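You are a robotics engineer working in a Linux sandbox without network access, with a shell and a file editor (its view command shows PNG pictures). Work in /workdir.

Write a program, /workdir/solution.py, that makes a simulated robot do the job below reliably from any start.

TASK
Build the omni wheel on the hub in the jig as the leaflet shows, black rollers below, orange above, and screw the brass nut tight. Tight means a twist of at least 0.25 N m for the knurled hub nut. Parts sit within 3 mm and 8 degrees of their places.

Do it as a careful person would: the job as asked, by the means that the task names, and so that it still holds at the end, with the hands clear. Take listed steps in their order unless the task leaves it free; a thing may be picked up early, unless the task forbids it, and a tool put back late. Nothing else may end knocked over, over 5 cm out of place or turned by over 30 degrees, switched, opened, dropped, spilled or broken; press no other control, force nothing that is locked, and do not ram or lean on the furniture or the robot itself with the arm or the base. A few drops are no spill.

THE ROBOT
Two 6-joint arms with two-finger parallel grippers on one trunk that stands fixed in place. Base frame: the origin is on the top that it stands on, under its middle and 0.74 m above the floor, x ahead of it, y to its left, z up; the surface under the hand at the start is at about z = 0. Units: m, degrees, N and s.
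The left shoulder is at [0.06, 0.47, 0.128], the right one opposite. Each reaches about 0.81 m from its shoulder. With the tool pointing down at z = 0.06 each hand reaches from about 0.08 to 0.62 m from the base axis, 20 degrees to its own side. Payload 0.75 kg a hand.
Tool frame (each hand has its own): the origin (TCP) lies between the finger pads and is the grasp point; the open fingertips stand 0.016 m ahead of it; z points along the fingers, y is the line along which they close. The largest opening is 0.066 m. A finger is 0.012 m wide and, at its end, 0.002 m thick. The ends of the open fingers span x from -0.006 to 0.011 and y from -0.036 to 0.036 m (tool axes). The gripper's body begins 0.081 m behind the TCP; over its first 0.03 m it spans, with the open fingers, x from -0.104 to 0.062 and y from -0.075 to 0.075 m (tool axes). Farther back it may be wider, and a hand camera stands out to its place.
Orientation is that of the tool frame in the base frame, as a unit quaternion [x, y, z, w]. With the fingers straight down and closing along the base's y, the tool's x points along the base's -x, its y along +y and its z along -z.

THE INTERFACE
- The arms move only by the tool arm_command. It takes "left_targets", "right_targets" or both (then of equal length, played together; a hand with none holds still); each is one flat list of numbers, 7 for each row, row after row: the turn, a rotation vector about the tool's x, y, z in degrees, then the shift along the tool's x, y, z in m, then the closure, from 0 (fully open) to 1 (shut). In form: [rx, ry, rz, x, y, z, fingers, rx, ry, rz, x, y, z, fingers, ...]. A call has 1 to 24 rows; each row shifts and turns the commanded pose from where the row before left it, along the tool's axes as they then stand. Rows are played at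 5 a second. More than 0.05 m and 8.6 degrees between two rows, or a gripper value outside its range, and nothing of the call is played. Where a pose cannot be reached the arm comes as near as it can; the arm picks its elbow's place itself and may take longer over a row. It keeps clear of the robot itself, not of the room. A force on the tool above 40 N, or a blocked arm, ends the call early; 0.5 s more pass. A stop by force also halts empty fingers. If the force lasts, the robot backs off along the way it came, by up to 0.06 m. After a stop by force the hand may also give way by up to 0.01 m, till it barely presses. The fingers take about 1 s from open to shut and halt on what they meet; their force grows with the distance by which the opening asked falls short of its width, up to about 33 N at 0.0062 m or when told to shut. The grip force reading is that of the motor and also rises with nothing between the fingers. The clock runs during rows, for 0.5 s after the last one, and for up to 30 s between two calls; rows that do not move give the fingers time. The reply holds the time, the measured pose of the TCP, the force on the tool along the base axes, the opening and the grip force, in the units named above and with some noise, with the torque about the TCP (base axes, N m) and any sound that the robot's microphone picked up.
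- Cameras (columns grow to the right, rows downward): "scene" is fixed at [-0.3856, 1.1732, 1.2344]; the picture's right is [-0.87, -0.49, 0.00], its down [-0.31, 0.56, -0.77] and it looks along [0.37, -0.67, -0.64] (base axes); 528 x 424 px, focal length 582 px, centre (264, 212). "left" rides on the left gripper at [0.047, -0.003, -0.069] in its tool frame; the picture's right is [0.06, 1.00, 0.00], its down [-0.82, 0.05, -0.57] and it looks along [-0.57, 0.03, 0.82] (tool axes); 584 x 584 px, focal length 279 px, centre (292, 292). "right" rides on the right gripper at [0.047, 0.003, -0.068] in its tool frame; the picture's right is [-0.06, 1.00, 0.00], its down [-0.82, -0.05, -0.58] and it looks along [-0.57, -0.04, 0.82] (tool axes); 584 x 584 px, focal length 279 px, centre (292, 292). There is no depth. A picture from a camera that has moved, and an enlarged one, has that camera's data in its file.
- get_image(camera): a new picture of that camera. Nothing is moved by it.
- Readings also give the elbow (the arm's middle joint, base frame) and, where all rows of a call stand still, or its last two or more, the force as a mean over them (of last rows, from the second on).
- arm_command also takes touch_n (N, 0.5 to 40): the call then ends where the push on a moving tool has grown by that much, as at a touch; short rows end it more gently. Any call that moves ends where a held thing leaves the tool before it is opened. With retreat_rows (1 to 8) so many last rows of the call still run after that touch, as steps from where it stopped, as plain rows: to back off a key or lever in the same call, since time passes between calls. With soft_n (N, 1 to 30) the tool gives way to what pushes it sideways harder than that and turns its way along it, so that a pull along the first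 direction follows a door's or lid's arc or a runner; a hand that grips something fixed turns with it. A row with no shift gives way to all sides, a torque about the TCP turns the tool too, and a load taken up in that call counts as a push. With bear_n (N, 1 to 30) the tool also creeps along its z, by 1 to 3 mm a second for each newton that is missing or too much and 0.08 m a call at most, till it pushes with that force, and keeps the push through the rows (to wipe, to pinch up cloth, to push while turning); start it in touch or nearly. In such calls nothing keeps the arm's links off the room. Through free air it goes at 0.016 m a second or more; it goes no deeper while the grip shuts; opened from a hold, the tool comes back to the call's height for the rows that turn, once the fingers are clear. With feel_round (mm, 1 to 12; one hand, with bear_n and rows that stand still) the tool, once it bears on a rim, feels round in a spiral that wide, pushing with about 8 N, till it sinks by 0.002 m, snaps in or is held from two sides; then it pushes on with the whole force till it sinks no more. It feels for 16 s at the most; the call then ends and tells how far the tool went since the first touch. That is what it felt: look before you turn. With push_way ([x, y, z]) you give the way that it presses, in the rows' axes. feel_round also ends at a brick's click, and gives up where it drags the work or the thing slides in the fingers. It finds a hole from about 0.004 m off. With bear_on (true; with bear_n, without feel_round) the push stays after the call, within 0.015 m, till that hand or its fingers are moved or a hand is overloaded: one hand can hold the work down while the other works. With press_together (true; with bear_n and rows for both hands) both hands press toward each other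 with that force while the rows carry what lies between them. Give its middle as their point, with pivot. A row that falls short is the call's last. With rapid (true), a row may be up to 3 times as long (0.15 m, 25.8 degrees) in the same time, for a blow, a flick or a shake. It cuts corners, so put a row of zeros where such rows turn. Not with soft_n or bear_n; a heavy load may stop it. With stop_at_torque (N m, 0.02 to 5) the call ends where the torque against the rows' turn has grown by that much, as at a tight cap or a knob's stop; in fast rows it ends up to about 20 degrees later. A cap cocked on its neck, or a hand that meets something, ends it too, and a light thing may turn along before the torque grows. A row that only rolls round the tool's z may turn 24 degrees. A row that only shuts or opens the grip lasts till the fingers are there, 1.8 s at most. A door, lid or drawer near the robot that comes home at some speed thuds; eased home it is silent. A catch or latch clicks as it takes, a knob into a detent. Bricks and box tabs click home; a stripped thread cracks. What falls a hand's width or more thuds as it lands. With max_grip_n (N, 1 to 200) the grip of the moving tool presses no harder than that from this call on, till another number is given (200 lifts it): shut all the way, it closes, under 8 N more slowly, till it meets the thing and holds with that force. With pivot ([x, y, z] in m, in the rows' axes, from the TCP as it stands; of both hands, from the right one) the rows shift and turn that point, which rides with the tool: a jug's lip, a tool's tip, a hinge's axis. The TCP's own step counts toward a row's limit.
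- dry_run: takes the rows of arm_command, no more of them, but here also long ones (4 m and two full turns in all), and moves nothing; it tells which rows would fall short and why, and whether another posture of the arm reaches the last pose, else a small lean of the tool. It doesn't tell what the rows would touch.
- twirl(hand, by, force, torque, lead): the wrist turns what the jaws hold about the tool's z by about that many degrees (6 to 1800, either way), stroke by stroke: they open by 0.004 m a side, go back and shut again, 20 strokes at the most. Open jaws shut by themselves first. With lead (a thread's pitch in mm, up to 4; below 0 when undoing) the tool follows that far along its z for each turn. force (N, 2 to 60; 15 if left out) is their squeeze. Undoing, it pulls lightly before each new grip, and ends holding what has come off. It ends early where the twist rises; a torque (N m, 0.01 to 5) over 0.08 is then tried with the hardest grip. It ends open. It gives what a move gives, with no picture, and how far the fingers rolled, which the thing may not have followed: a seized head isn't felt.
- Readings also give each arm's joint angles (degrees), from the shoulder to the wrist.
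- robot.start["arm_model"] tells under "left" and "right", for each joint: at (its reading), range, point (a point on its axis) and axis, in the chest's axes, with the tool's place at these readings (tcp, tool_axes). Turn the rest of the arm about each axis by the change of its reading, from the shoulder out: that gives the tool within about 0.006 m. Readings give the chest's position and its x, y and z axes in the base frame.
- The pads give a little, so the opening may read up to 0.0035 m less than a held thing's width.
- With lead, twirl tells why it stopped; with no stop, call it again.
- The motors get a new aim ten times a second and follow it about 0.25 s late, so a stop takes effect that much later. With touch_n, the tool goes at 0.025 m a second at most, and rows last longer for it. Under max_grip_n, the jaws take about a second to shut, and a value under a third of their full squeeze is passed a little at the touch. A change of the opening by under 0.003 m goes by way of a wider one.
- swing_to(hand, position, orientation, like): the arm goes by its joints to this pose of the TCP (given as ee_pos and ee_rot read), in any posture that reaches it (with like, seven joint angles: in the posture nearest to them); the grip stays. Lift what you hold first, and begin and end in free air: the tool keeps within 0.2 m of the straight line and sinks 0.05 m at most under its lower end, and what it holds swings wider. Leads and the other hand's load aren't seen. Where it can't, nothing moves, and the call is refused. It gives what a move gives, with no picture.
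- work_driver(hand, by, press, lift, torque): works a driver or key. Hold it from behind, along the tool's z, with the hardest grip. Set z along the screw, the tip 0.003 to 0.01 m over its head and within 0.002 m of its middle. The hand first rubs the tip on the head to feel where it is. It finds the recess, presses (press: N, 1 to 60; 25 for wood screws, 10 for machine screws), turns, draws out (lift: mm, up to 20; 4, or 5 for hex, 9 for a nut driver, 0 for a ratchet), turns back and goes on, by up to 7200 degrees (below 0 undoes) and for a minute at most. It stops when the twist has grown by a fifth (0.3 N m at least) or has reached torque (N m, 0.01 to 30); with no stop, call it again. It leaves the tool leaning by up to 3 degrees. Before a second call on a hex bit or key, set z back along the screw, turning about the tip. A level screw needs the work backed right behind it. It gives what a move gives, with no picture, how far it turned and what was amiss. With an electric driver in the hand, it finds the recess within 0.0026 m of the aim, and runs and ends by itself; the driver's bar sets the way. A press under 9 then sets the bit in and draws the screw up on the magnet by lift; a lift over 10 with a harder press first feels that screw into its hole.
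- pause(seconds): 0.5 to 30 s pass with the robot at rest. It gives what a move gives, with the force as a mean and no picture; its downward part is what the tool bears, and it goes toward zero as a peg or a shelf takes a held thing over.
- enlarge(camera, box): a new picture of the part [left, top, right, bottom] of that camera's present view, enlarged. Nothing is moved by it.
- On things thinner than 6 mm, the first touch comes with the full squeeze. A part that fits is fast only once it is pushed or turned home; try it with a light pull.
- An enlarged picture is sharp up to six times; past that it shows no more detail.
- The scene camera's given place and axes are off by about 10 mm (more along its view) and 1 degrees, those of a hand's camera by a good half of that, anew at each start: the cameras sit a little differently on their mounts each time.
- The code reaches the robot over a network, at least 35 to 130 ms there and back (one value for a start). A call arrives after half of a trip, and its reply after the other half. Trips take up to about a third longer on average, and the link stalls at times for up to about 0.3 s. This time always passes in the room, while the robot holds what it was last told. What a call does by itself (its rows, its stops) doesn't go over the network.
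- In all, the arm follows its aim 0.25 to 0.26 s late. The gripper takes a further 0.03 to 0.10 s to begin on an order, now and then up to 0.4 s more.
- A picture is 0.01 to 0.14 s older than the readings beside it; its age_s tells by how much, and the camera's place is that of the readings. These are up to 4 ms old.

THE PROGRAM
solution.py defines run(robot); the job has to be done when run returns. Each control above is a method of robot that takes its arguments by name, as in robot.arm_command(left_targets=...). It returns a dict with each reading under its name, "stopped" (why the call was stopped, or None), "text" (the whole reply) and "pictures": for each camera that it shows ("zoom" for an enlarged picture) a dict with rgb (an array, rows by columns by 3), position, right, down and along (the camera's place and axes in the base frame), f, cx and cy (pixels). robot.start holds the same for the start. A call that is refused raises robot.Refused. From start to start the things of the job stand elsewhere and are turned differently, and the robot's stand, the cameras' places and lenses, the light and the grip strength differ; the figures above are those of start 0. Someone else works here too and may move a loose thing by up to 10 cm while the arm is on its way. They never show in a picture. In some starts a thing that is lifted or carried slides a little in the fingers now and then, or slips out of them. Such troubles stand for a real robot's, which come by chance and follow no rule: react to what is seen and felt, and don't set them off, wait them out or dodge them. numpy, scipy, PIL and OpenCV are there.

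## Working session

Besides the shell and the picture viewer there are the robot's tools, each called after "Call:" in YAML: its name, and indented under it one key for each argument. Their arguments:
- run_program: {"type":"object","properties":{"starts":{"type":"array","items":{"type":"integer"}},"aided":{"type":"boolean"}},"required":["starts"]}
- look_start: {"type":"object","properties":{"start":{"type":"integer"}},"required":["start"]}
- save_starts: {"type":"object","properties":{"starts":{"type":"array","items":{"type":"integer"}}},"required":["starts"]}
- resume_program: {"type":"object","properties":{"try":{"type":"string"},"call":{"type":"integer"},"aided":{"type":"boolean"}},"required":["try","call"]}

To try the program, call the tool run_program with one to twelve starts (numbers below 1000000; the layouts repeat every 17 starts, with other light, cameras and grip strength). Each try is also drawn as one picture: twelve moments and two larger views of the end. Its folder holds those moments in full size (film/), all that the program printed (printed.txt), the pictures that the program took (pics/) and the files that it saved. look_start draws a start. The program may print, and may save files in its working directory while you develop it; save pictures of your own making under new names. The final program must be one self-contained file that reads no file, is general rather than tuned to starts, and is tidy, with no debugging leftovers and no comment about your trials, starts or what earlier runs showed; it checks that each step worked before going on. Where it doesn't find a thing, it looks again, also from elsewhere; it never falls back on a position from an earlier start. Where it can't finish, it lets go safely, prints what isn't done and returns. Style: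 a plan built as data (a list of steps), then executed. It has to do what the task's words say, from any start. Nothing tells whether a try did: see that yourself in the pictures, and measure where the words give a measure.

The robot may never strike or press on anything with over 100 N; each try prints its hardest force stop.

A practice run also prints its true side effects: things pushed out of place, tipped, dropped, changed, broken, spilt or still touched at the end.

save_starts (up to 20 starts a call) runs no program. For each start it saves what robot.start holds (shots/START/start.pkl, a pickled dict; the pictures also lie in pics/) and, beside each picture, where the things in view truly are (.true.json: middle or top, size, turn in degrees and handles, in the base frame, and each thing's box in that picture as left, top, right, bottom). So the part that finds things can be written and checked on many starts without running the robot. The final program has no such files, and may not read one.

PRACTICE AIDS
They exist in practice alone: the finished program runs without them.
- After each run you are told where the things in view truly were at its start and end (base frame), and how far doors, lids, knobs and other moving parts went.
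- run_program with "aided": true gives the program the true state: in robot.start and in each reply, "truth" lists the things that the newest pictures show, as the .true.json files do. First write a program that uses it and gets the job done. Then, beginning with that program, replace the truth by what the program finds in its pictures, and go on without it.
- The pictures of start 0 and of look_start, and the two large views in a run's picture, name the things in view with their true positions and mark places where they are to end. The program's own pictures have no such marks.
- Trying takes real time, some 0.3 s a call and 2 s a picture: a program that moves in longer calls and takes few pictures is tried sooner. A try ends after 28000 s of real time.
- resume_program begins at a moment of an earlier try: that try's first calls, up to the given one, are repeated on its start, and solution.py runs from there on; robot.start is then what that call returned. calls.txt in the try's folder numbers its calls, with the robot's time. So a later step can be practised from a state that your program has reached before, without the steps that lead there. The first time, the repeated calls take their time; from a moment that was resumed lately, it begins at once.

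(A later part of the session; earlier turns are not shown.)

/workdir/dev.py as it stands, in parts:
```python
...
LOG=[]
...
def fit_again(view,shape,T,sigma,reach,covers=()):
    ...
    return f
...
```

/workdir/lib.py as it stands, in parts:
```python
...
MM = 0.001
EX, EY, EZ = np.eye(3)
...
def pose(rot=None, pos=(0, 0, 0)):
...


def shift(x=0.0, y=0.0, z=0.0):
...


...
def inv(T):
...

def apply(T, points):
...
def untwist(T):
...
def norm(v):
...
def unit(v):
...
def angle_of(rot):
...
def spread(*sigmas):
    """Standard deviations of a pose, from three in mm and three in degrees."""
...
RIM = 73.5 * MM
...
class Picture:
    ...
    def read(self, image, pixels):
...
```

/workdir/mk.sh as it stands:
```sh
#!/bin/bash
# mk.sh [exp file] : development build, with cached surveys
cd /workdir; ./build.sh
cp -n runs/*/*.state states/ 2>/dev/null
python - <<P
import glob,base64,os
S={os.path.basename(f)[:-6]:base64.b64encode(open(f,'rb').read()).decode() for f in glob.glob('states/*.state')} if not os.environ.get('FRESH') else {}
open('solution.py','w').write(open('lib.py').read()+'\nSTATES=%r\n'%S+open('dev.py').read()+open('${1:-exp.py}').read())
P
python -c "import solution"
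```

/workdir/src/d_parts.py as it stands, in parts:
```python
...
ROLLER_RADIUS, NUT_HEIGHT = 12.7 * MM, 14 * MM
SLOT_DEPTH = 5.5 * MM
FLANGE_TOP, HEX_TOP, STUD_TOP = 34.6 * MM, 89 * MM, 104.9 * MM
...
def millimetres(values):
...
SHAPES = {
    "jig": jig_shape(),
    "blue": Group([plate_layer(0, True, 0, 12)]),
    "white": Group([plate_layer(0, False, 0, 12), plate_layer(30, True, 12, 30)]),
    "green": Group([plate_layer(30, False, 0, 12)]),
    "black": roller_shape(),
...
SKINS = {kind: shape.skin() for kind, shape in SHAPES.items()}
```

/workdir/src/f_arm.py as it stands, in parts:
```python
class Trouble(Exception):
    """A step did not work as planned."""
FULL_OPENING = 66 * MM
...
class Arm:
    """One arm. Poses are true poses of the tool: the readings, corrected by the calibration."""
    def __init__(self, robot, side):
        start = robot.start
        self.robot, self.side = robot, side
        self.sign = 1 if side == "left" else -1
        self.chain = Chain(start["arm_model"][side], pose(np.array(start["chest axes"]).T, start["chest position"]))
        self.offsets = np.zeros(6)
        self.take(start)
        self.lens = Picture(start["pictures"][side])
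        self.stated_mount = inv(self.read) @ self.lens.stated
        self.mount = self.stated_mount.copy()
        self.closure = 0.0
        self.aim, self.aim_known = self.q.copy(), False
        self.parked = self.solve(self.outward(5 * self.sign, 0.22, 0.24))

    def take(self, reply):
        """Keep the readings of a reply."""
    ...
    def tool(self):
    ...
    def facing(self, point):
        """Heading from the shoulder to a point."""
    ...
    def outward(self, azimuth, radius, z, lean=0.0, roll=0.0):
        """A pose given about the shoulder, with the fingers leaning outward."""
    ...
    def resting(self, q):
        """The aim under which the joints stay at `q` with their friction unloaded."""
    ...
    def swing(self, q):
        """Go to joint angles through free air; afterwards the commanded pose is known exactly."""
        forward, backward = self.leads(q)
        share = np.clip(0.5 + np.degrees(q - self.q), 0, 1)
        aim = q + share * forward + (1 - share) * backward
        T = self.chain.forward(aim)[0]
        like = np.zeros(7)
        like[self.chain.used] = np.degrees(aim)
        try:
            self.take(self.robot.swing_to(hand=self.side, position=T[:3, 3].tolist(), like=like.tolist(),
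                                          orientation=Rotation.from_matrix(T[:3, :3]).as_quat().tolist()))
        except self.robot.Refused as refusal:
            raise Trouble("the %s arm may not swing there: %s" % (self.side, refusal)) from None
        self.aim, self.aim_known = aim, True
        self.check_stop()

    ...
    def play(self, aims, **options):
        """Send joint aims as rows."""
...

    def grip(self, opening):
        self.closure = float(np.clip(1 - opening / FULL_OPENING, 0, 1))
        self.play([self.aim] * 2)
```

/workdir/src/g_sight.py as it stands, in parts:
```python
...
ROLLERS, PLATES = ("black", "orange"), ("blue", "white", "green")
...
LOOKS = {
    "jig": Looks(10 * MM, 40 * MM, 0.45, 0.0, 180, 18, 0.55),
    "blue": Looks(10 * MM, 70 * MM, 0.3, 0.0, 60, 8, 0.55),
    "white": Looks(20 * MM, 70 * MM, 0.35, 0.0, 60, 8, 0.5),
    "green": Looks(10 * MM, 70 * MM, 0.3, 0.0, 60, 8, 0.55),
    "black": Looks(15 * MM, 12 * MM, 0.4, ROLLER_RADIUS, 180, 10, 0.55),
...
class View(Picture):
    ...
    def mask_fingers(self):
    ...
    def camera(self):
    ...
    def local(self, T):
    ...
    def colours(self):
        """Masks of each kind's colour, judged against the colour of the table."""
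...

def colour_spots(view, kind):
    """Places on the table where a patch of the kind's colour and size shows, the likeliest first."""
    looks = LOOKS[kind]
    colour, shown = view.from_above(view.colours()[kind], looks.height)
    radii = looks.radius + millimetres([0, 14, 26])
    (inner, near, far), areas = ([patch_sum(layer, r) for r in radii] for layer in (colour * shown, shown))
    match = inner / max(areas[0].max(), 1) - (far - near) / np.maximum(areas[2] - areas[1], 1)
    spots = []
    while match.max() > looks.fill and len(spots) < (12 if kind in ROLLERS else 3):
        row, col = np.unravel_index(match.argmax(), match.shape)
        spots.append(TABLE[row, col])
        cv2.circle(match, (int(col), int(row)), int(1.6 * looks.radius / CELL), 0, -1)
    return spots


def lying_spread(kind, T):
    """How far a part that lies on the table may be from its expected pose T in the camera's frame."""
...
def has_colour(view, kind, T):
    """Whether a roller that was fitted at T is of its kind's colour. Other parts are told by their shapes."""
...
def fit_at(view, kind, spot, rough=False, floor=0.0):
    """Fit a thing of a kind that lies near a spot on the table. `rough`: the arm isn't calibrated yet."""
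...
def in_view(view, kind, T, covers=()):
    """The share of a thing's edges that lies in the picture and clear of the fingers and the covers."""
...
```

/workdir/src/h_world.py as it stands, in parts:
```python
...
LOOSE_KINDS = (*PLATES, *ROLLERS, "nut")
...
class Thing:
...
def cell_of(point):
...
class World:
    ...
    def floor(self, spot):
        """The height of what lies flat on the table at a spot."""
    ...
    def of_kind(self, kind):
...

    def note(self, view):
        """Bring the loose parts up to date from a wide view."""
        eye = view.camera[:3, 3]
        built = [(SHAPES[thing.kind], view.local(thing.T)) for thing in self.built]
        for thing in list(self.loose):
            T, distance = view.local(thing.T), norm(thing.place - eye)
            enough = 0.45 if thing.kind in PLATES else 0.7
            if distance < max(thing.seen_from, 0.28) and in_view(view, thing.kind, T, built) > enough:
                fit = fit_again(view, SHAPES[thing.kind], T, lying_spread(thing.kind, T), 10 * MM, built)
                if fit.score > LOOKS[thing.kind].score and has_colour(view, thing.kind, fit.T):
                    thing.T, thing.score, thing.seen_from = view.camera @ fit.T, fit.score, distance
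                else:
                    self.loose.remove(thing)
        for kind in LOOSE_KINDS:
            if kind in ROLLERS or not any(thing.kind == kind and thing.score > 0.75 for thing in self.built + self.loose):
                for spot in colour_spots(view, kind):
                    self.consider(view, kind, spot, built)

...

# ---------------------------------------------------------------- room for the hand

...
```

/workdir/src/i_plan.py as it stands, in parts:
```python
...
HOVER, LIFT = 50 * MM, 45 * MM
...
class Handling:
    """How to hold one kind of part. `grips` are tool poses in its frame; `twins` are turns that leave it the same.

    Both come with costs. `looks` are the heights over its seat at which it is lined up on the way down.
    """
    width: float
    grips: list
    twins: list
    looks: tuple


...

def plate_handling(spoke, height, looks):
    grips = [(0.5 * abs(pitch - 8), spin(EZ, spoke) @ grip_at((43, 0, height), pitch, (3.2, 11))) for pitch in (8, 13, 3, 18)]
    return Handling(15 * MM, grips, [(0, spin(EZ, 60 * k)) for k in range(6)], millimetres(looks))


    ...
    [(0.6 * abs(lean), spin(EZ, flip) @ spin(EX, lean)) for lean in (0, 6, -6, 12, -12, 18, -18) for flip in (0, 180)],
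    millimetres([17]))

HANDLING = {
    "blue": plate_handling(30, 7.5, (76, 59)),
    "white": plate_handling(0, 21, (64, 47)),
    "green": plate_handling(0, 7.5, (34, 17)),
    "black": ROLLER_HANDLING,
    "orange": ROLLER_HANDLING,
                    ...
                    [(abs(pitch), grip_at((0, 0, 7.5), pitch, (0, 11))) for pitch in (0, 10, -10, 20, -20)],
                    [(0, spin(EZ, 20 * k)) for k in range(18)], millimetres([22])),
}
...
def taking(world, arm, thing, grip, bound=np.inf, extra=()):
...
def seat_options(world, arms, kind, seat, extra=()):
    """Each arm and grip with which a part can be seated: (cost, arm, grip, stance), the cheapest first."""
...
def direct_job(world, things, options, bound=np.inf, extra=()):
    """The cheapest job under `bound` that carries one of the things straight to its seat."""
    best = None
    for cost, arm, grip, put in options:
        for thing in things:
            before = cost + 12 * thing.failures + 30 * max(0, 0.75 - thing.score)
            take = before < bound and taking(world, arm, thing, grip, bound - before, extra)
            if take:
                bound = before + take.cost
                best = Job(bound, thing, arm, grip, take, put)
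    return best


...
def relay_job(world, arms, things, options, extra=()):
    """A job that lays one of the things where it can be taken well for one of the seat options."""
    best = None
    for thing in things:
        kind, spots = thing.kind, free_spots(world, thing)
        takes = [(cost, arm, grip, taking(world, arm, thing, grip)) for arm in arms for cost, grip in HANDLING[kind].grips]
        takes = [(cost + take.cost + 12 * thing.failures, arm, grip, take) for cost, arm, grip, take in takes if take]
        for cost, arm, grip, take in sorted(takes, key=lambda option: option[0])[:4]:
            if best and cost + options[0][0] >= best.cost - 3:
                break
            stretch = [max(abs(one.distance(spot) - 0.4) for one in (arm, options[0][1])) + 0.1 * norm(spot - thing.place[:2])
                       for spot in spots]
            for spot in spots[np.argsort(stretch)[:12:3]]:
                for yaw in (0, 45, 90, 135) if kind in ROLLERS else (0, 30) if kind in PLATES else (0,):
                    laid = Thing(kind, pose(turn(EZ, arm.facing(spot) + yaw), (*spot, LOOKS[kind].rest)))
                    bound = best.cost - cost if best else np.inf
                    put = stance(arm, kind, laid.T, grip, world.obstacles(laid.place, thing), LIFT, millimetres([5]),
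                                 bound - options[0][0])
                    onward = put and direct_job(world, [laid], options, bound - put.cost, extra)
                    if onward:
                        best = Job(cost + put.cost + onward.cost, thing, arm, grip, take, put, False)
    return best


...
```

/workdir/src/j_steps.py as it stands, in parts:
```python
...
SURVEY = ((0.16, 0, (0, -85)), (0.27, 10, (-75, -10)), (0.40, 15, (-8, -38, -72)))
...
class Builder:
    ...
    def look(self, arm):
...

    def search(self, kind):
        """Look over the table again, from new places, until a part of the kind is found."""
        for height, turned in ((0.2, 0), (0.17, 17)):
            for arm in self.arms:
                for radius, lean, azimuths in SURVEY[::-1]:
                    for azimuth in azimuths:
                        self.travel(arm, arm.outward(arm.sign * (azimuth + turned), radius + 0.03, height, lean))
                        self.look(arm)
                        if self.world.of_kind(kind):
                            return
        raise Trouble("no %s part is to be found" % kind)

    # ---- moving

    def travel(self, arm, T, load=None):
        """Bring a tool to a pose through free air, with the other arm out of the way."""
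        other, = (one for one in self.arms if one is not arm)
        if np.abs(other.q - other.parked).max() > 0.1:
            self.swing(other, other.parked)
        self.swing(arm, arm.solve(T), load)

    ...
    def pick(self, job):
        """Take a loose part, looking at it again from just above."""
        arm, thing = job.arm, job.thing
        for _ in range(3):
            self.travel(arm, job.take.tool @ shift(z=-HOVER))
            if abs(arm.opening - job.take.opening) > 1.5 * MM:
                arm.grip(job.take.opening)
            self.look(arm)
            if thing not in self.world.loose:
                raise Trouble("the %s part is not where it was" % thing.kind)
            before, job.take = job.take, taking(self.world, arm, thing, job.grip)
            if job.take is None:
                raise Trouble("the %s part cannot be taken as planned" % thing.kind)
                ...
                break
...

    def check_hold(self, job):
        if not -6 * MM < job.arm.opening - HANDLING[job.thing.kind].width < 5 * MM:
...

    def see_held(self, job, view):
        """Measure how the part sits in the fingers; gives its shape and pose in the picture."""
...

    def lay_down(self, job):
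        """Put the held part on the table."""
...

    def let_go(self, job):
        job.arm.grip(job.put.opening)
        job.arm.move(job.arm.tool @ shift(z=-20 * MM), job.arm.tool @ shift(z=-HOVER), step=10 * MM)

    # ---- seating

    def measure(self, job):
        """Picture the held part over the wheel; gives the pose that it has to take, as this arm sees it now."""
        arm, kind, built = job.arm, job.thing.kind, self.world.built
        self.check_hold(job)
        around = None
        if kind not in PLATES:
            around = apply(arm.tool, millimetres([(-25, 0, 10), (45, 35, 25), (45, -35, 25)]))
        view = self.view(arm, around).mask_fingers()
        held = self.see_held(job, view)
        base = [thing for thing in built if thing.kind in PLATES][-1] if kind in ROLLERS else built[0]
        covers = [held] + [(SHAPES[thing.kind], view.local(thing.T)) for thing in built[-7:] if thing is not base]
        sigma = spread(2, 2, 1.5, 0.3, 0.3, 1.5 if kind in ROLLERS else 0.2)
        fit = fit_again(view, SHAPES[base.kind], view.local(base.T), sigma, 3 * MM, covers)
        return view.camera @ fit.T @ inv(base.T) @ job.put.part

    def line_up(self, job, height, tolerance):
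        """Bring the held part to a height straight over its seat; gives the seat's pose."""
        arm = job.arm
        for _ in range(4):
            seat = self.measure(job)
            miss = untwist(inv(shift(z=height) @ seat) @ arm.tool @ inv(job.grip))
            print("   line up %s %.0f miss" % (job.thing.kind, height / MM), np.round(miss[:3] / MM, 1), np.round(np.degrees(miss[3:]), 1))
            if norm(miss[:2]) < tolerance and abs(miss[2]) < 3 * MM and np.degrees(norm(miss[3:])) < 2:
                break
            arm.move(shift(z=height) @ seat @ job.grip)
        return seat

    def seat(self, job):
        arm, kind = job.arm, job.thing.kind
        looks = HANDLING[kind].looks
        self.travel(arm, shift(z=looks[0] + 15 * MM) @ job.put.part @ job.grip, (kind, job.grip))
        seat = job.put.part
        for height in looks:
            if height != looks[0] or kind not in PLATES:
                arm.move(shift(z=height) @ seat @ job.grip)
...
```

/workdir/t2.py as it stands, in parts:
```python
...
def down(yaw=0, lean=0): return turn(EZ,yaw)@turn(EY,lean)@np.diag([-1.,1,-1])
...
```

View /workdir/tmp/m1.png

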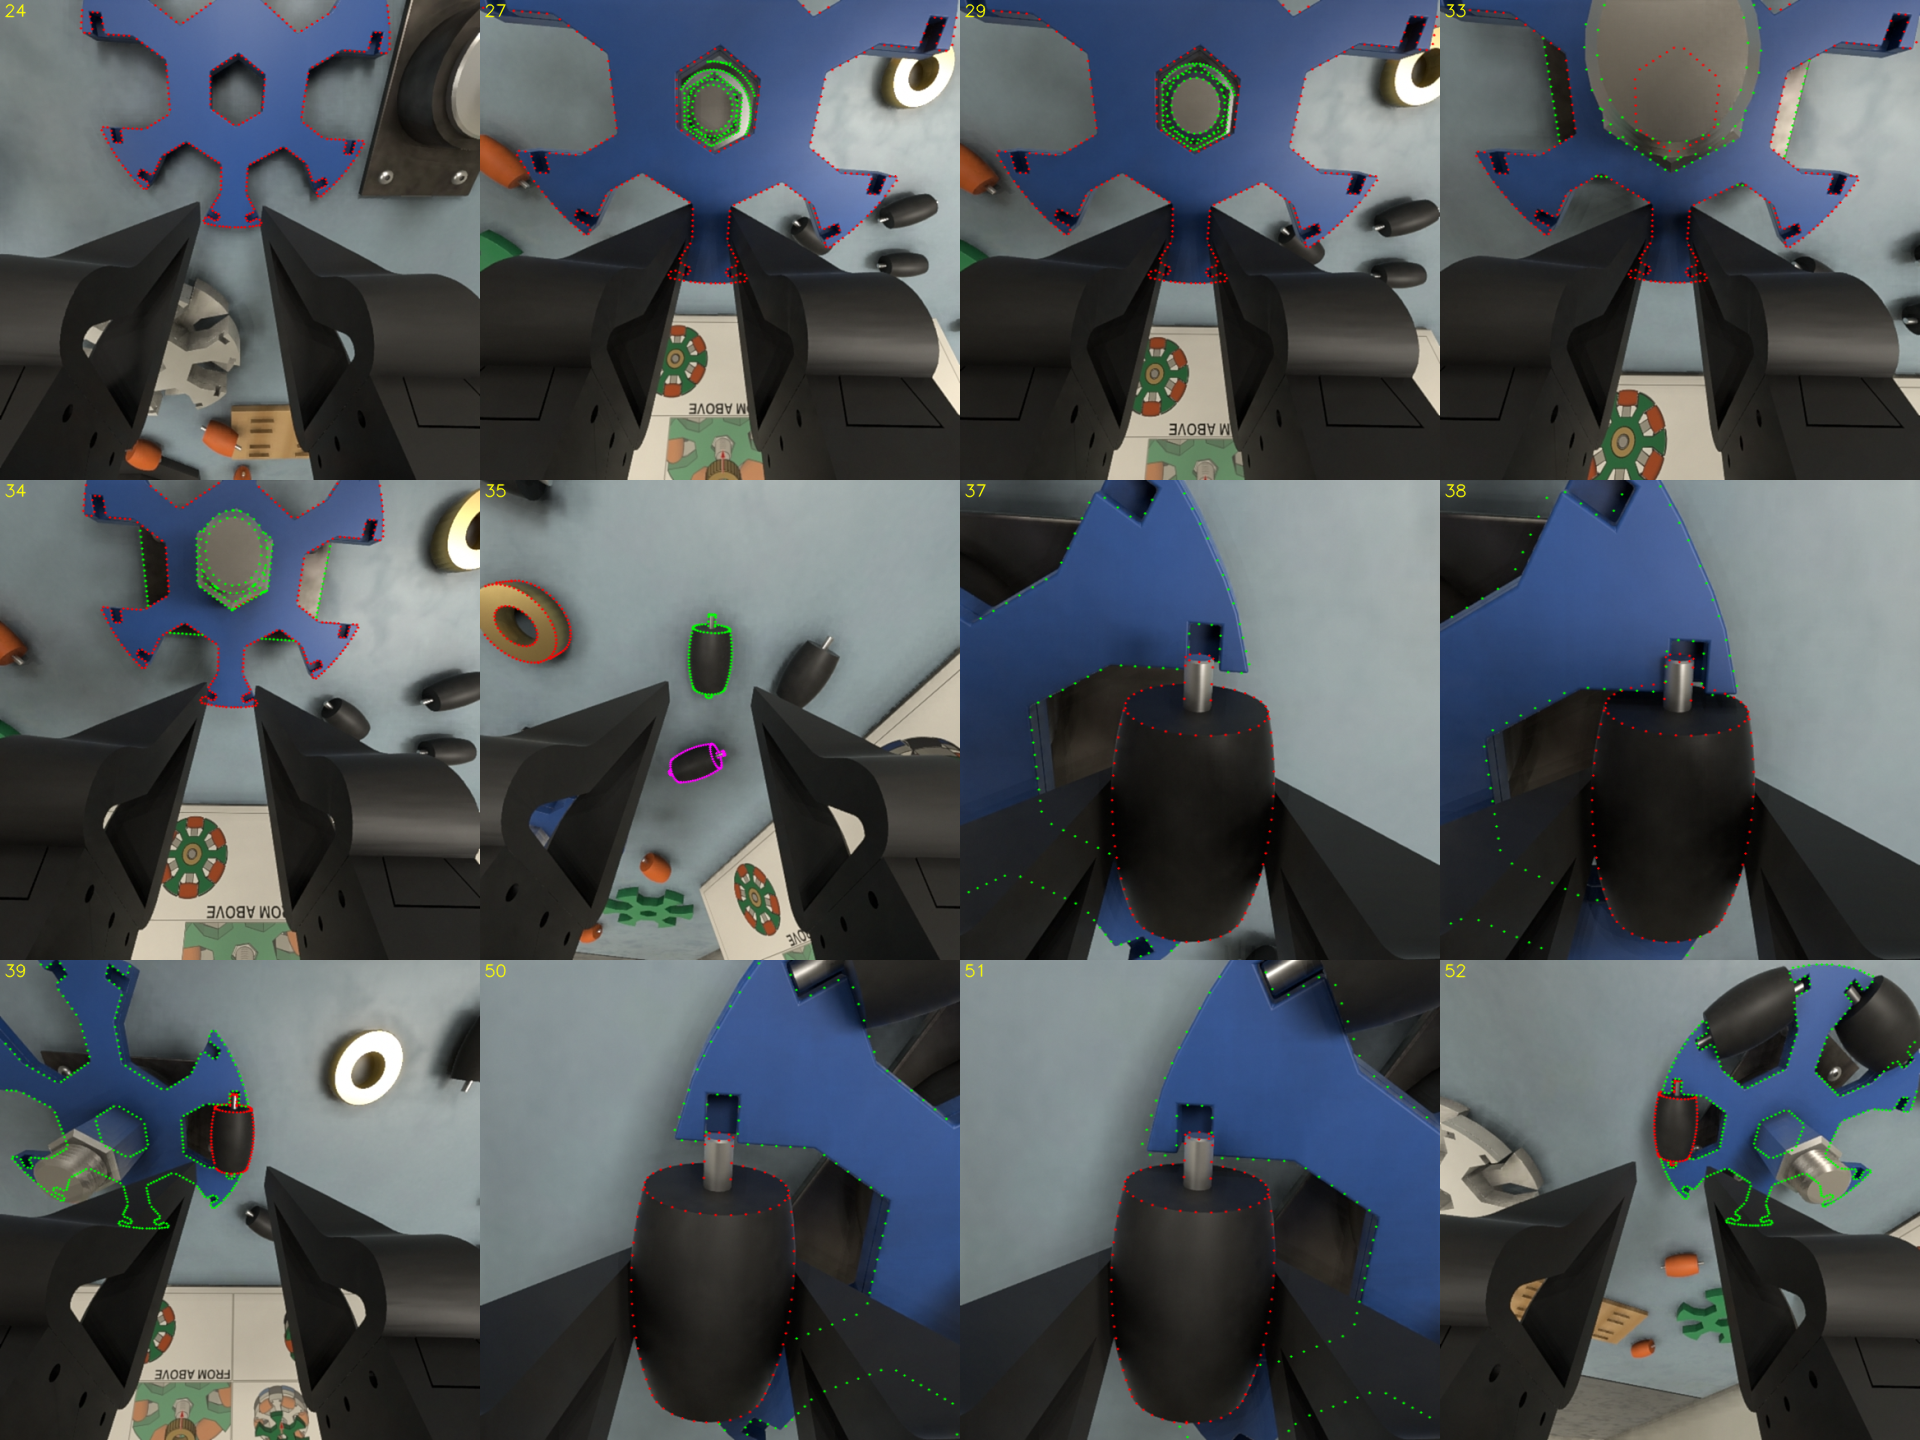

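```bash
cd /workdir && python - <<'E'
s=open('src/d_parts.py').read()
s=s.replace("SLOT_DEPTH = 5.5 * MM","SLOT_DEPTH = 5 * MM")
open('src/d_parts.py','w').write(s)

s=open('src/i_plan.py').read()
s=s.replace('''    Both come with costs. `looks` are the heights over its seat at which it is lined up on the way down.
''','''    Both come with costs. On the way down it is lined up at the heights `looks` over its seat, and checked at `checks`.
''')
s=s.replace("    looks: tuple\n","    looks: np.ndarray\n    checks: np.ndarray\n")
s=s.replace("def plate_handling(spoke, height, looks):","def plate_handling(spoke, height, looks, checks):")
s=s.replace("for k in range(6)], millimetres(looks))","for k in range(6)], millimetres(looks), millimetres(checks))")
s=s.replace("    millimetres([17]))","    millimetres([17]), millimetres([8, -0.5]))")
s=s.replace("(76, 59))","(79, 60), (48, 24, 0))").replace("(64, 47))","(67, 48), (36, 18, 0))").replace("(34, 17))","(37, 18), (6, 0))")
s=s.replace("millimetres([22]))","millimetres([22]), millimetres([]))")
s=s.replace('''            before = cost + 12 * thing.failures + 30 * max(0, 0.75 - thing.score)
''','''            before = cost + world.reluctance(thing)
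''')
s=s.replace("cost + take.cost + 12 * thing.failures, arm","cost + take.cost + world.reluctance(thing), arm")
open('src/i_plan.py','w').write(s)

s=open('src/g_sight.py').read()
s=s.replace("def colour_spots(view, kind):","def colour_spots(view, kind, floor=0.0):")
s=s.replace("view.colours()[kind], looks.height)","view.colours()[kind], floor + looks.height)")
open('src/g_sight.py','w').write(s)

s=open('src/h_world.py').read()
a=s.index('    def note('); b=s.index('# ---------------------------------------------------------------- room for the hand')
s=s[:a]+'''    def missing(self, kind):
        """How many parts of a kind are neither built in nor known to lie anywhere."""
        return (6 if kind in ROLLERS else 1) - sum(thing.kind == kind for thing in self.loose + self.built)

    def on_wheel(self, place):
        return norm(place[:2] - self.hub[:2, 3]) < RIM + 5 * MM

    def reluctance(self, thing):
        """The cost of choosing a thing: sure sightings come first, and before all else what lies on the wheel."""
        return 12 * thing.failures + 30 * max(0, 0.75 - thing.score) - 40 * self.on_wheel(thing.place)

    def top_plate(self):
        return [thing for thing in self.built if thing.kind in ("jig", *PLATES)][-1]

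    def covers(self, view, without=None):
        return [(SHAPES[thing.kind], view.local(thing.T)) for thing in self.built if thing is not without]

    def note(self, view):
        """Bring the loose parts up to date from a wide view."""
        eye, covers = view.camera[:3, 3], self.covers(view)
        for thing in list(self.loose):
            T, distance = view.local(thing.T), norm(thing.place - eye)
            enough = 0.45 if thing.kind in PLATES else 0.7
            if distance < max(thing.seen_from, 0.22) and in_view(view, thing.kind, T, covers) > enough:
                fit = fit_again(view, SHAPES[thing.kind], T, lying_spread(thing.kind, T), 10 * MM, covers)
                if fit.score > LOOKS[thing.kind].score and has_colour(view, thing.kind, fit.T):
                    thing.T, thing.score, thing.seen_from = view.camera @ fit.T, fit.score, distance
                else:
                    self.loose.remove(thing)
        plate = self.top_plate()
        deck = plate.place[2] + SKINS[plate.kind][:, 2].max()
        for kind in LOOSE_KINDS:
            if self.missing(kind) > 0 or any(thing.score < 0.7 for thing in self.of_kind(kind)):
                for spot in colour_spots(view, kind):
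                    self.consider(view, kind, spot, self.floor(spot), covers)
            if self.missing(kind) > 0 and plate.kind in PLATES and kind not in PLATES:
                for spot in filter(self.on_wheel, colour_spots(view, kind, deck - 6 * MM)):
                    self.consider(view, kind, spot, deck - 6 * MM, covers[:1])

    def consider(self, view, kind, spot, floor, covers):
        """Add what shows at a spot to the loose parts, if it is new and fits well."""
        eye, looks = view.camera[:3, 3], LOOKS[kind]

        def known(place, apart):
            return any(norm(np.cross(unit(place - eye), thing.place - eye)) < apart
                       for thing in self.loose + self.built if thing.kind == kind)

        if self.barred[cell_of(spot)] or known(np.array([*spot, floor + looks.height]), looks.radius + 4 * MM):
            return
        if in_view(view, kind, view.local(shift(*spot, floor + looks.rest)), covers) < 0.6:
            return
        fit = fit_at(view, kind, spot, floor=floor)
        T = view.camera @ fit.T
        on_plate = any(norm(thing.place[:2] - T[:2, 3]) < RIM for thing in self.loose if thing.kind in PLATES)
        if fit.score < looks.score + (0.25 if on_plate else 0.1) or known(T[:3, 3], 1.4 * looks.radius):
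            return
        if in_view(view, kind, fit.T, covers) > 0.6 and has_colour(view, kind, fit.T):
            self.loose.append(Thing(kind, T, fit.score, norm(T[:3, 3] - eye)))


'''+s[b:]
open('src/h_world.py','w').write(s)

s=open('src/j_steps.py').read()
a=s.index('    def search('); b=s.index('    # ---- moving')
s=s[:a]+'''    def search(self, kind, turned=0):
        """Look over the table again until all parts of a kind are found, the wheel and its surroundings first."""
        hub = self.world.hub[:3, 3]
        for arm in sorted(self.arms, key=lambda arm: norm(arm.tool[:3, 3] - hub)):
            places = [(arm.facing(hub) + turned, arm.distance(hub) - 0.08, 0.19, 22)]
            places += [(arm.sign * azimuth + turned, radius + 0.03, 0.2, lean)
                       for radius, lean, azimuths in SURVEY[::-1] for azimuth in azimuths[::-1]]
            for place in places:
                if self.world.missing(kind) <= 0:
                    return
                try:
                    self.travel(arm, arm.outward(*place))
                    arm.grip(FULL_OPENING)
                except Trouble:
                    continue
                self.look(arm)

'''+s[b:]
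s=s.replace('''            if abs(arm.opening - job.take.opening) > 1.5 * MM:
                arm.grip(job.take.opening)
''','''            arm.grip(job.take.opening)
''').replace('''        if abs(arm.opening - job.take.opening) > 1.5 * MM:
            arm.grip(job.take.opening)
''','''        arm.grip(job.take.opening)
''')
a=s.index('    def check_hold('); b=s.index('    def see_held(')
s=s[:a]+'''    def holds(self, job):
        return job.arm.closure == 1 and -6 * MM < job.arm.opening - HANDLING[job.thing.kind].width < 5 * MM

    def check_hold(self, job):
        if not self.holds(job):
            raise Trouble("the %s part is not in the fingers" % job.thing.kind)

'''+s[b:]
a=s.index('    def let_go(')
s=s[:a]+'''    def let_go(self, job):
        job.arm.grip(job.put.opening)
        job.arm.move(job.arm.tool @ shift(z=-20 * MM), job.arm.tool @ shift(z=-HOVER), step=10 * MM)

    def recover(self, job):
        """After a mishap: put a held part back where it lay, or else open the fingers, and get clear."""
        arm, thing = job.arm, job.thing
        thing.failures += 1
        if self.holds(job) and thing not in self.world.loose:
            try:
                arm.move(shift(z=max(0.0, 0.14 - arm.tool[2, 3]) if self.world.on_wheel(arm.tool[:3, 3]) else 0.0) @ arm.tool)
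                job.put = job.take
                return self.lay_down(job)
            except Trouble as trouble:
                print("Mishap:", trouble)
        arm.grip(max(arm.opening + 6 * MM, job.take.opening))
        arm.back_off(HOVER if arm.tool[2, 3] < 0.12 else 0.0)
        self.look(arm)

    # ---- seating

    def wheel_shift(self, view, kind, covers, pressed=False):
        """The wheel's pose as a view shows it, against its pose in the map."""
        base = self.world.built[0] if kind in PLATES else self.world.top_plate()
        tilt = 1.5 if pressed else 0.3
        sigma = spread(2, 2, 1.5, 0.3, 0.3, 0.2) if kind in PLATES else spread(2, 2, 1.5, tilt, tilt, 1.5)
        covers = covers + self.world.covers(view, base)
        return view.camera @ fit_again(view, SHAPES[base.kind], view.local(base.T), sigma, 3 * MM, covers).T @ inv(base.T)

    def measure(self, job, pressed=False):
        """Picture the held part over the wheel; gives its seat as this arm sees it now, and the part's offset from that."""
        arm, kind = job.arm, job.thing.kind
        self.check_hold(job)
        around = apply(arm.tool, millimetres([(-25, 0, 10), (50, 40, 25), (50, -40, 25)])) if kind in ROLLERS else None
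        view = self.view(arm, around).mask_fingers()
        seat = self.wheel_shift(view, kind, [self.see_held(job, view)], pressed) @ job.put.part
        part = arm.tool @ inv(job.grip)
        return seat, np.append(part[:3, 3] - seat[:3, 3], angle_of(inv(seat) @ part))

    def line_up(self, job, height):
        """Bring the held part to a height straight over its seat; gives the seat's pose."""
        for _ in range(4):
            seat, offset = self.measure(job)
            if norm(offset[:2]) < 1.0 * MM and abs(offset[2] - height) < 3 * MM and offset[3] < 2:
                break
            job.arm.move(shift(z=height) @ seat @ job.grip)
        return seat

    def lower(self, job):
        """Bring the held part down into its seat, backing up and lining up anew where it catches."""
        arm, kind, handling = job.arm, job.thing.kind, HANDLING[job.thing.kind]
        self.travel(arm, shift(z=handling.looks[0] + 15 * MM) @ job.put.part @ job.grip, (kind, job.grip))
        for height in handling.looks:
            seat = self.line_up(job, height)
        catches = 0
        for height in handling.checks:
            while True:
                arm.move(shift(z=height) @ seat @ job.grip)
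                seen, offset = self.measure(job, pressed=True)
                if offset[2] < max(height, 0) + 2.5 * MM:
                    break
                catches += 1
                if catches > 4:
                    raise Trouble("the %s part does not go into its seat" % kind)
                clear = min(offset[2] + 4 * MM, handling.looks[-1])
                arm.move(shift(z=clear) @ seat @ job.grip)
                seat = self.line_up(job, clear)
        return seat

    def inspect(self, arm, kind, seat):
        """Look at a part that should be in its seat. It goes on the list of the built or of the loose parts."""
        around = seat[:3, 3] + 45 * MM * np.vstack([EX, -EX, EY, -EY]) if kind in ROLLERS else None
        view = self.view(arm, around).mask_fingers()
        sigma = spread(4, 4, 5, 0.1, 10, 10) if kind in ROLLERS else spread(2, 2, 8, 3, 3, 3)
        covers = self.world.covers(view)
        fit = fit_again(view, SHAPES[kind], view.local(seat), sigma, 8 * MM, covers)
        if fit.score < 0.5 or not has_colour(view, kind, fit.T):
            return False
        T = inv(self.wheel_shift(view, kind, [(SHAPES[kind], fit.T)])) @ view.camera @ fit.T
        seated = norm(T[:3, 3] - seat[:3, 3]) < 2.5 * MM and abs(T[2, 3] - seat[2, 3]) < 1.8 * MM and angle_of(inv(seat) @ T) < 4
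        print("   inspect v%d" % view.no, kind, untwist(inv(seat) @ T) * (1e3, 1e3, 1e3, 57.3, 57.3, 57.3), "%.2f" % fit.score, seated)
        if seated:
            self.world.built.append(Thing(kind, seat))
        else:
            self.world.loose.append(Thing(kind, T, fit.score, 0.15))
        return seated

    def screw(self, job, seat):
        """Set the nut on the thread and turn it down until it is tight."""
        arm = job.arm
        arm.move(shift(z=12 * MM) @ seat @ job.grip)
        print("nut on", self.measure(job)[1] * (1e3, 1e3, 1e3, 1))
        for _ in range(4):
            reply = arm.take(self.robot.twirl(hand=arm.side, by=900, force=15, torque=0.5, lead=2.5))
            print(reply["text"][:600], "\\n", (arm.tool @ inv(job.grip))[:3, 3] / MM - seat[:3, 3] / MM)
            arm.aim, arm.closure = arm.resting(arm.q), 1 - arm.opening / FULL_OPENING
            self.view(arm)
            if reply["stopped"]:
                break

    # ---- the steps of the plan

    def carry_out(self, job):
        """Do a job; tells whether it went as planned."""
        try:
            self.pick(job)
            if not job.to_seat:
                self.lay_down(job)
                return True
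            seat = self.lower(job)
            if job.thing.kind == "nut":
                self.screw(job, seat)
            self.let_go(job)
            return self.inspect(job.arm, job.thing.kind, job.put.part)
        except Trouble as trouble:
            print("Mishap:", trouble)
            self.recover(job)
            return False

    def make_room(self, kind, seat, before):
        """Move away the parts of a kind that the parts `before`, once built in, would put out of the hand's reach."""
        world = self.world
        wheel = [Thing(other, world.hub @ place) for other, place in before]

        def hemmed_in(thing):
            return norm(thing.place[:2] - world.hub[:2, 3]) < 0.2 and not any(
                taking(world, arm, thing, grip, 25 - cost, wheel) for arm in self.arms for cost, grip in HANDLING[kind].grips)

        for _ in range(8):
            things = list(filter(hemmed_in, world.of_kind(kind)))
            job = things and relay_job(world, self.arms, things, seat_options(world, self.arms, kind, world.hub @ seat, wheel), wheel)
            if not job:
                return
            self.carry_out(job)

    def install(self, kind, seat):
        """Get a part of a kind into its seat, by way of another place on the table if need be."""
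        world = self.world
        for attempt in range(10):
            if not world.of_kind(kind) or (attempt and world.missing(kind) > 0):
                self.search(kind, 12 * (attempt % 3 - 1))
            things, options = world.of_kind(kind), seat_options(world, self.arms, kind, world.hub @ seat)
            job = options and (direct_job(world, things, options, 35) or relay_job(world, self.arms, things, options)
                               or direct_job(world, things, options))
            if not job:
                world.loose = [thing for thing in world.loose if thing.kind != kind]
            elif self.carry_out(job) and job.to_seat:
                return
        raise Trouble("the %s part could not be put in" % kind)


HELD_SPREAD = {kind: spread(4, 0.7, 3, 0.1, 8, 2) if kind in ROLLERS else spread(4, 4, 5, 6, 6, 3) for kind in HANDLING}
'''
open('src/j_steps.py','w').write(s)

s=open('src/f_arm.py').read()
a=s.index('    def grip(')
s=s[:a]+'''    def back_off(self, distance):
        """Draw the fingers back, and make the commanded pose known again."""
        if distance:
            self.move(self.tool @ shift(z=-distance), step=10 * MM)
        self.swing(self.q)

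    def grip(self, opening):
        closure = float(np.clip(1 - opening / FULL_OPENING, 0, 1))
        if abs(closure - self.closure) > 0.01:
            self.closure = closure
            self.play([self.aim] * 2)
'''
s=s.replace("        self.aim, self.aim_known = self.q.copy(), False\n        self.parked","        self.aim = self.q.copy()\n        self.parked")
s=s.replace("self.aim, self.aim_known = aim, True","self.aim = aim").replace("self.aim, self.aim_known = self.q.copy(), False","self.aim = self.resting(self.q)")
open('src/f_arm.py','w').write(s)
E
cat >> src/k_plan.py <<'E'

# Each step: what it is called, and the builder's method that does it, with its arguments.
PLAN = [("look over the table", "survey", ()),
        *[("make room round the hub (%s)" % kind, "make_room", (kind, seat, WHEEL[:k]))
          for k, (kind, seat) in enumerate(WHEEL) if k and kind not in dict(WHEEL[k + 1:])],
        *[("put in part %d (%s)" % (k + 1, kind), "install", (kind, seat)) for k, (kind, seat) in enumerate(WHEEL)]]


def run(robot):
    builder = Builder(robot)
    for number, (name, method, arguments) in enumerate(PLAN):
        try:
            getattr(builder, method)(*arguments)
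        except Trouble as trouble:
            print("Stopped, because %s. Not done: %s." % (trouble, "; ".join(step[0] for step in PLAN[number:])))
            return
    print("The wheel is built and the nut is tight.")
E
cat >> dev.py <<'E'
T0=time.time(); MOVES=[]
_measure=Builder.measure
def measure(self,job,pressed=False):
    seat,off=_measure(self,job,pressed); a=job.arm; l=seat[:3,:3].T@off[:3] if job.thing.kind in ROLLERS else off[:3]
    if job.thing.kind in ROLLERS: x=seat[:3,0]; l=(off[:3]@x,off[:3]@np.cross(EZ,x),off[2])
    print('    %s v%d (%.1f %.1f %.1f) %.1fdeg s%.2f/%.2f Fz%.0f'%('P' if pressed else 'm',len(VIEWS)-1,*np.array(l)/MM,off[3],LOG[-2][4],LOG[-1][4],a.reply[a.side+'_contact_force'][2]))
    return seat,off
Builder.measure=measure
_co=Builder.carry_out
def carry_out(self,job):
    lean=lambda T:np.degrees(np.arccos(-T[2,2]))
    print('%s %s %s cost %.0f from'%('SEAT' if job.to_seat else 'RELAY',job.thing.kind,job.arm.side,job.cost),job.thing.place/MM,'lean %.0f/%.0f v%d call %d t%.0f'%(lean(job.take.tool),lean(job.put.tool),len(VIEWS),CALLS[0],time.time()-T0))
    return _co(self,job)
Builder.carry_out=carry_out
_move=Arm.move
def move(self,*poses,**k):
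    start=self.tool; _move(self,*poses,**k); MOVES.append((self.side,start,poses[-1],self.tool,self.q.copy(),self.closure,self.opening))
Arm.move=move
CALLS=[0]
class Counting:
    def __init__(s,r): s.r=r; s.start=r.start; s.Refused=r.Refused
    def __getattr__(s,n):
        f=getattr(s.r,n)
        def g(**k): CALLS[0]+=1; return f(**k)
        return g
def dump(): pickle.dump((LOG,VIEWS),open('log.pkl','wb')); pickle.dump(MOVES,open('moves.pkl','wb'))
_run=run
def run(robot):
    try: _run(Counting(robot))
    finally: dump(); print('real %.0f s'%(time.time()-T0))
E
echo > exp.py; ./mk.sh; ls states
```

```text
k355735856.state
```

Call:
run_program:
  starts: [0]

```text
start 0: the program crashed; ended at 701 s after 480 calls; force stops 0; side effects: none; picture: runs/018_start0/film.png
truly, at the start (base frame, m): slotted plate middle [0.216, 0.035, 0.006], turned 178.0 degrees; middle plate middle [0.145, -0.148, 0.015], turned -167.0 degrees; cover plate middle [0.503, -0.209, 0.006], turned 76.0 degrees; wheel roller middle [0.395, 0.22, 0.013], turned -65.0 degrees; wheel roller middle [0.278, 0.254, 0.013], turned -179.0 degrees; wheel roller middle [0.536, 0.38, 0.013], turned 121.0 degrees; wheel roller middle [0.451, 0.239, 0.013], turned -84.0 degrees; wheel roller middle [0.463, 0.391, 0.013], turned -61.0 degrees; wheel roller middle [0.424, 0.139, 0.013], turned -125.0 degrees; wheel roller middle [0.224, -0.432, 0.013], turned 86.0 degrees; wheel roller middle [0.458, -0.048, 0.013], turned -33.0 degrees; wheel roller middle [0.373, -0.13, 0.013], turned -138.0 degrees; wheel roller middle [0.198, -0.298, 0.016], turned 170.0 degrees; wheel roller middle [0.442, -0.356, 0.013], turned 62.0 degrees; wheel roller middle [0.102, -0.344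, 0.013], turned -47.0 degrees; knurled hub nut middle [0.294, 0.186, 0.007], turned -85.0 degrees
truly, at the end (base frame, m): slotted plate middle [0.33, 0.04, 0.041], turned -91.0 degrees; middle plate middle [0.33, 0.04, 0.062], turned -31.0 degrees; cover plate middle [0.503, -0.209, 0.006], turned 76.0 degrees; wheel roller middle [0.332, 0.102, 0.044], turned -1.0 degrees; wheel roller middle [0.386, 0.07, 0.044], turned 119.0 degrees; wheel roller middle [0.384, 0.007, 0.044], turned 60.0 degrees; wheel roller middle [0.276, 0.072, 0.044], turned -121.0 degrees; wheel roller middle [0.36, -0.016, 0.074], turned 30.0 degrees; wheel roller middle [0.298, -0.015, 0.074], turned -31.0 degrees; wheel roller middle [0.299, 0.095, 0.074], turned -150.0 degrees; wheel roller middle [0.393, 0.039, 0.074], turned 90.0 degrees; wheel roller middle [0.267, 0.041, 0.074], turned 89.0 degrees; wheel roller middle [0.104, -0.343, 0.013], turned -47.0 degrees; knurled hub nut middle [0.294, 0.186, 0.007], turned -85.0 degrees; roller board middle [0.305, -0.32, 0.006], turned -90.0 degrees; roller board middle [0.305, 0.4, 0.006], turned -90.0 degrees
6.    12.3] lean 6/0 v142 call 386 t645
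    m v143 (0.6 -1.3 29.2) 1.2deg s0.81/0.88 Fz-6
    m v144 (0.8 -0.6 16.3) 0.5deg s0.84/0.86 Fz-1
    m v145 (0.1 -0.7 17.4) 0.3deg s0.82/0.86 Fz1
    P v146 (0.3 -0.3 8.1) 0.2deg s0.78/0.89 Fz-2
    P v147 (-0.6 -0.1 1.1) 0.0deg s0.67/0.88 Fz-4
   inspect v148 orange [-1.3 -0.3  1.3 -0.   0.8 -0. ] 0.82 True
SEAT orange right cost 24 from [ 199.5 -297.9   13. ] lean 7/16 v149 call 405 t695
    m v150 (1.4 -2.3 27.9) 1.9deg s0.86/0.82 Fz-2
    m v151 (1.2 -0.7 15.4) 0.2deg s0.88/0.82 Fz-3
    m v152 (-0.0 -0.2 16.0) 0.2deg s0.89/0.82 Fz2
    P v153 (0.3 0.2 9.2) 0.3deg s0.83/0.85 Fz3
    P v154 (0.9 -0.1 0.8) 0.5deg s0.65/0.88 Fz5
   inspect v155 orange [-0.7  0.2  1.2  0.1  0.3  0.4] 0.85 True
RELAY orange right cost 40 from [ 101.4 -344.1   13.3] lean 30/24 v156 call 424 t752
Mishap: there is no clear way for the right arm
RELAY orange right cost 41 from [ 103.1 -344.1   13.2] lean 30/24 v163 call 449 t831
Mishap: there is no clear way for the right arm
RELAY orange right cost 34 from [ 103.6 -343.2   13.6] lean 26/16 v172 call 477 t907
Mishap: the orange part cannot be taken as planned
real 917 s
Traceback (most recent call last):
  File "solution.py", line 1564, in carry_out
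    self.pick(job)
    ~~~~~~~~~^^^^^
  File "solution.py", line 1420, in pick
    raise Trouble("the %s part cannot be taken as planned" % thing.kind)
<run_path>.Trouble: the orange part cannot be taken as planned

During handling of the above exception, another exception occurred:

Traceback (most recent call last):
  File "solution.py", line 1708, in run
    try: _run(Counting(robot))
         ~~~~^^^^^^^^^^^^^^^^^
  File "solution.py", line 1640, in run
    getattr(builder, method)(*arguments)
    ~~~~~~~~~~~~~~~~~~~~~~~~^^^^^^^^^^^^
  File "solution.py", line 1605, in install
    elif self.carry_out(job) and job.to_seat:
         ~~~~~~~~~~~~~~^^^^^
  File "solution.py", line 1692, in carry_out
    return _co(self,job)
  File "solution.py", line 1575, in carry_out
    self.recover(job)
    ~~~~~~~~~~~~^^^^^
  File "solution.py", line 1474, in recover
    arm.grip(max(arm.opening + 6 * MM, job.take.opening))
                                       ^^^^^^^^^^^^^^^^
AttributeError: 'NoneType' object has no attribute 'opening'
```

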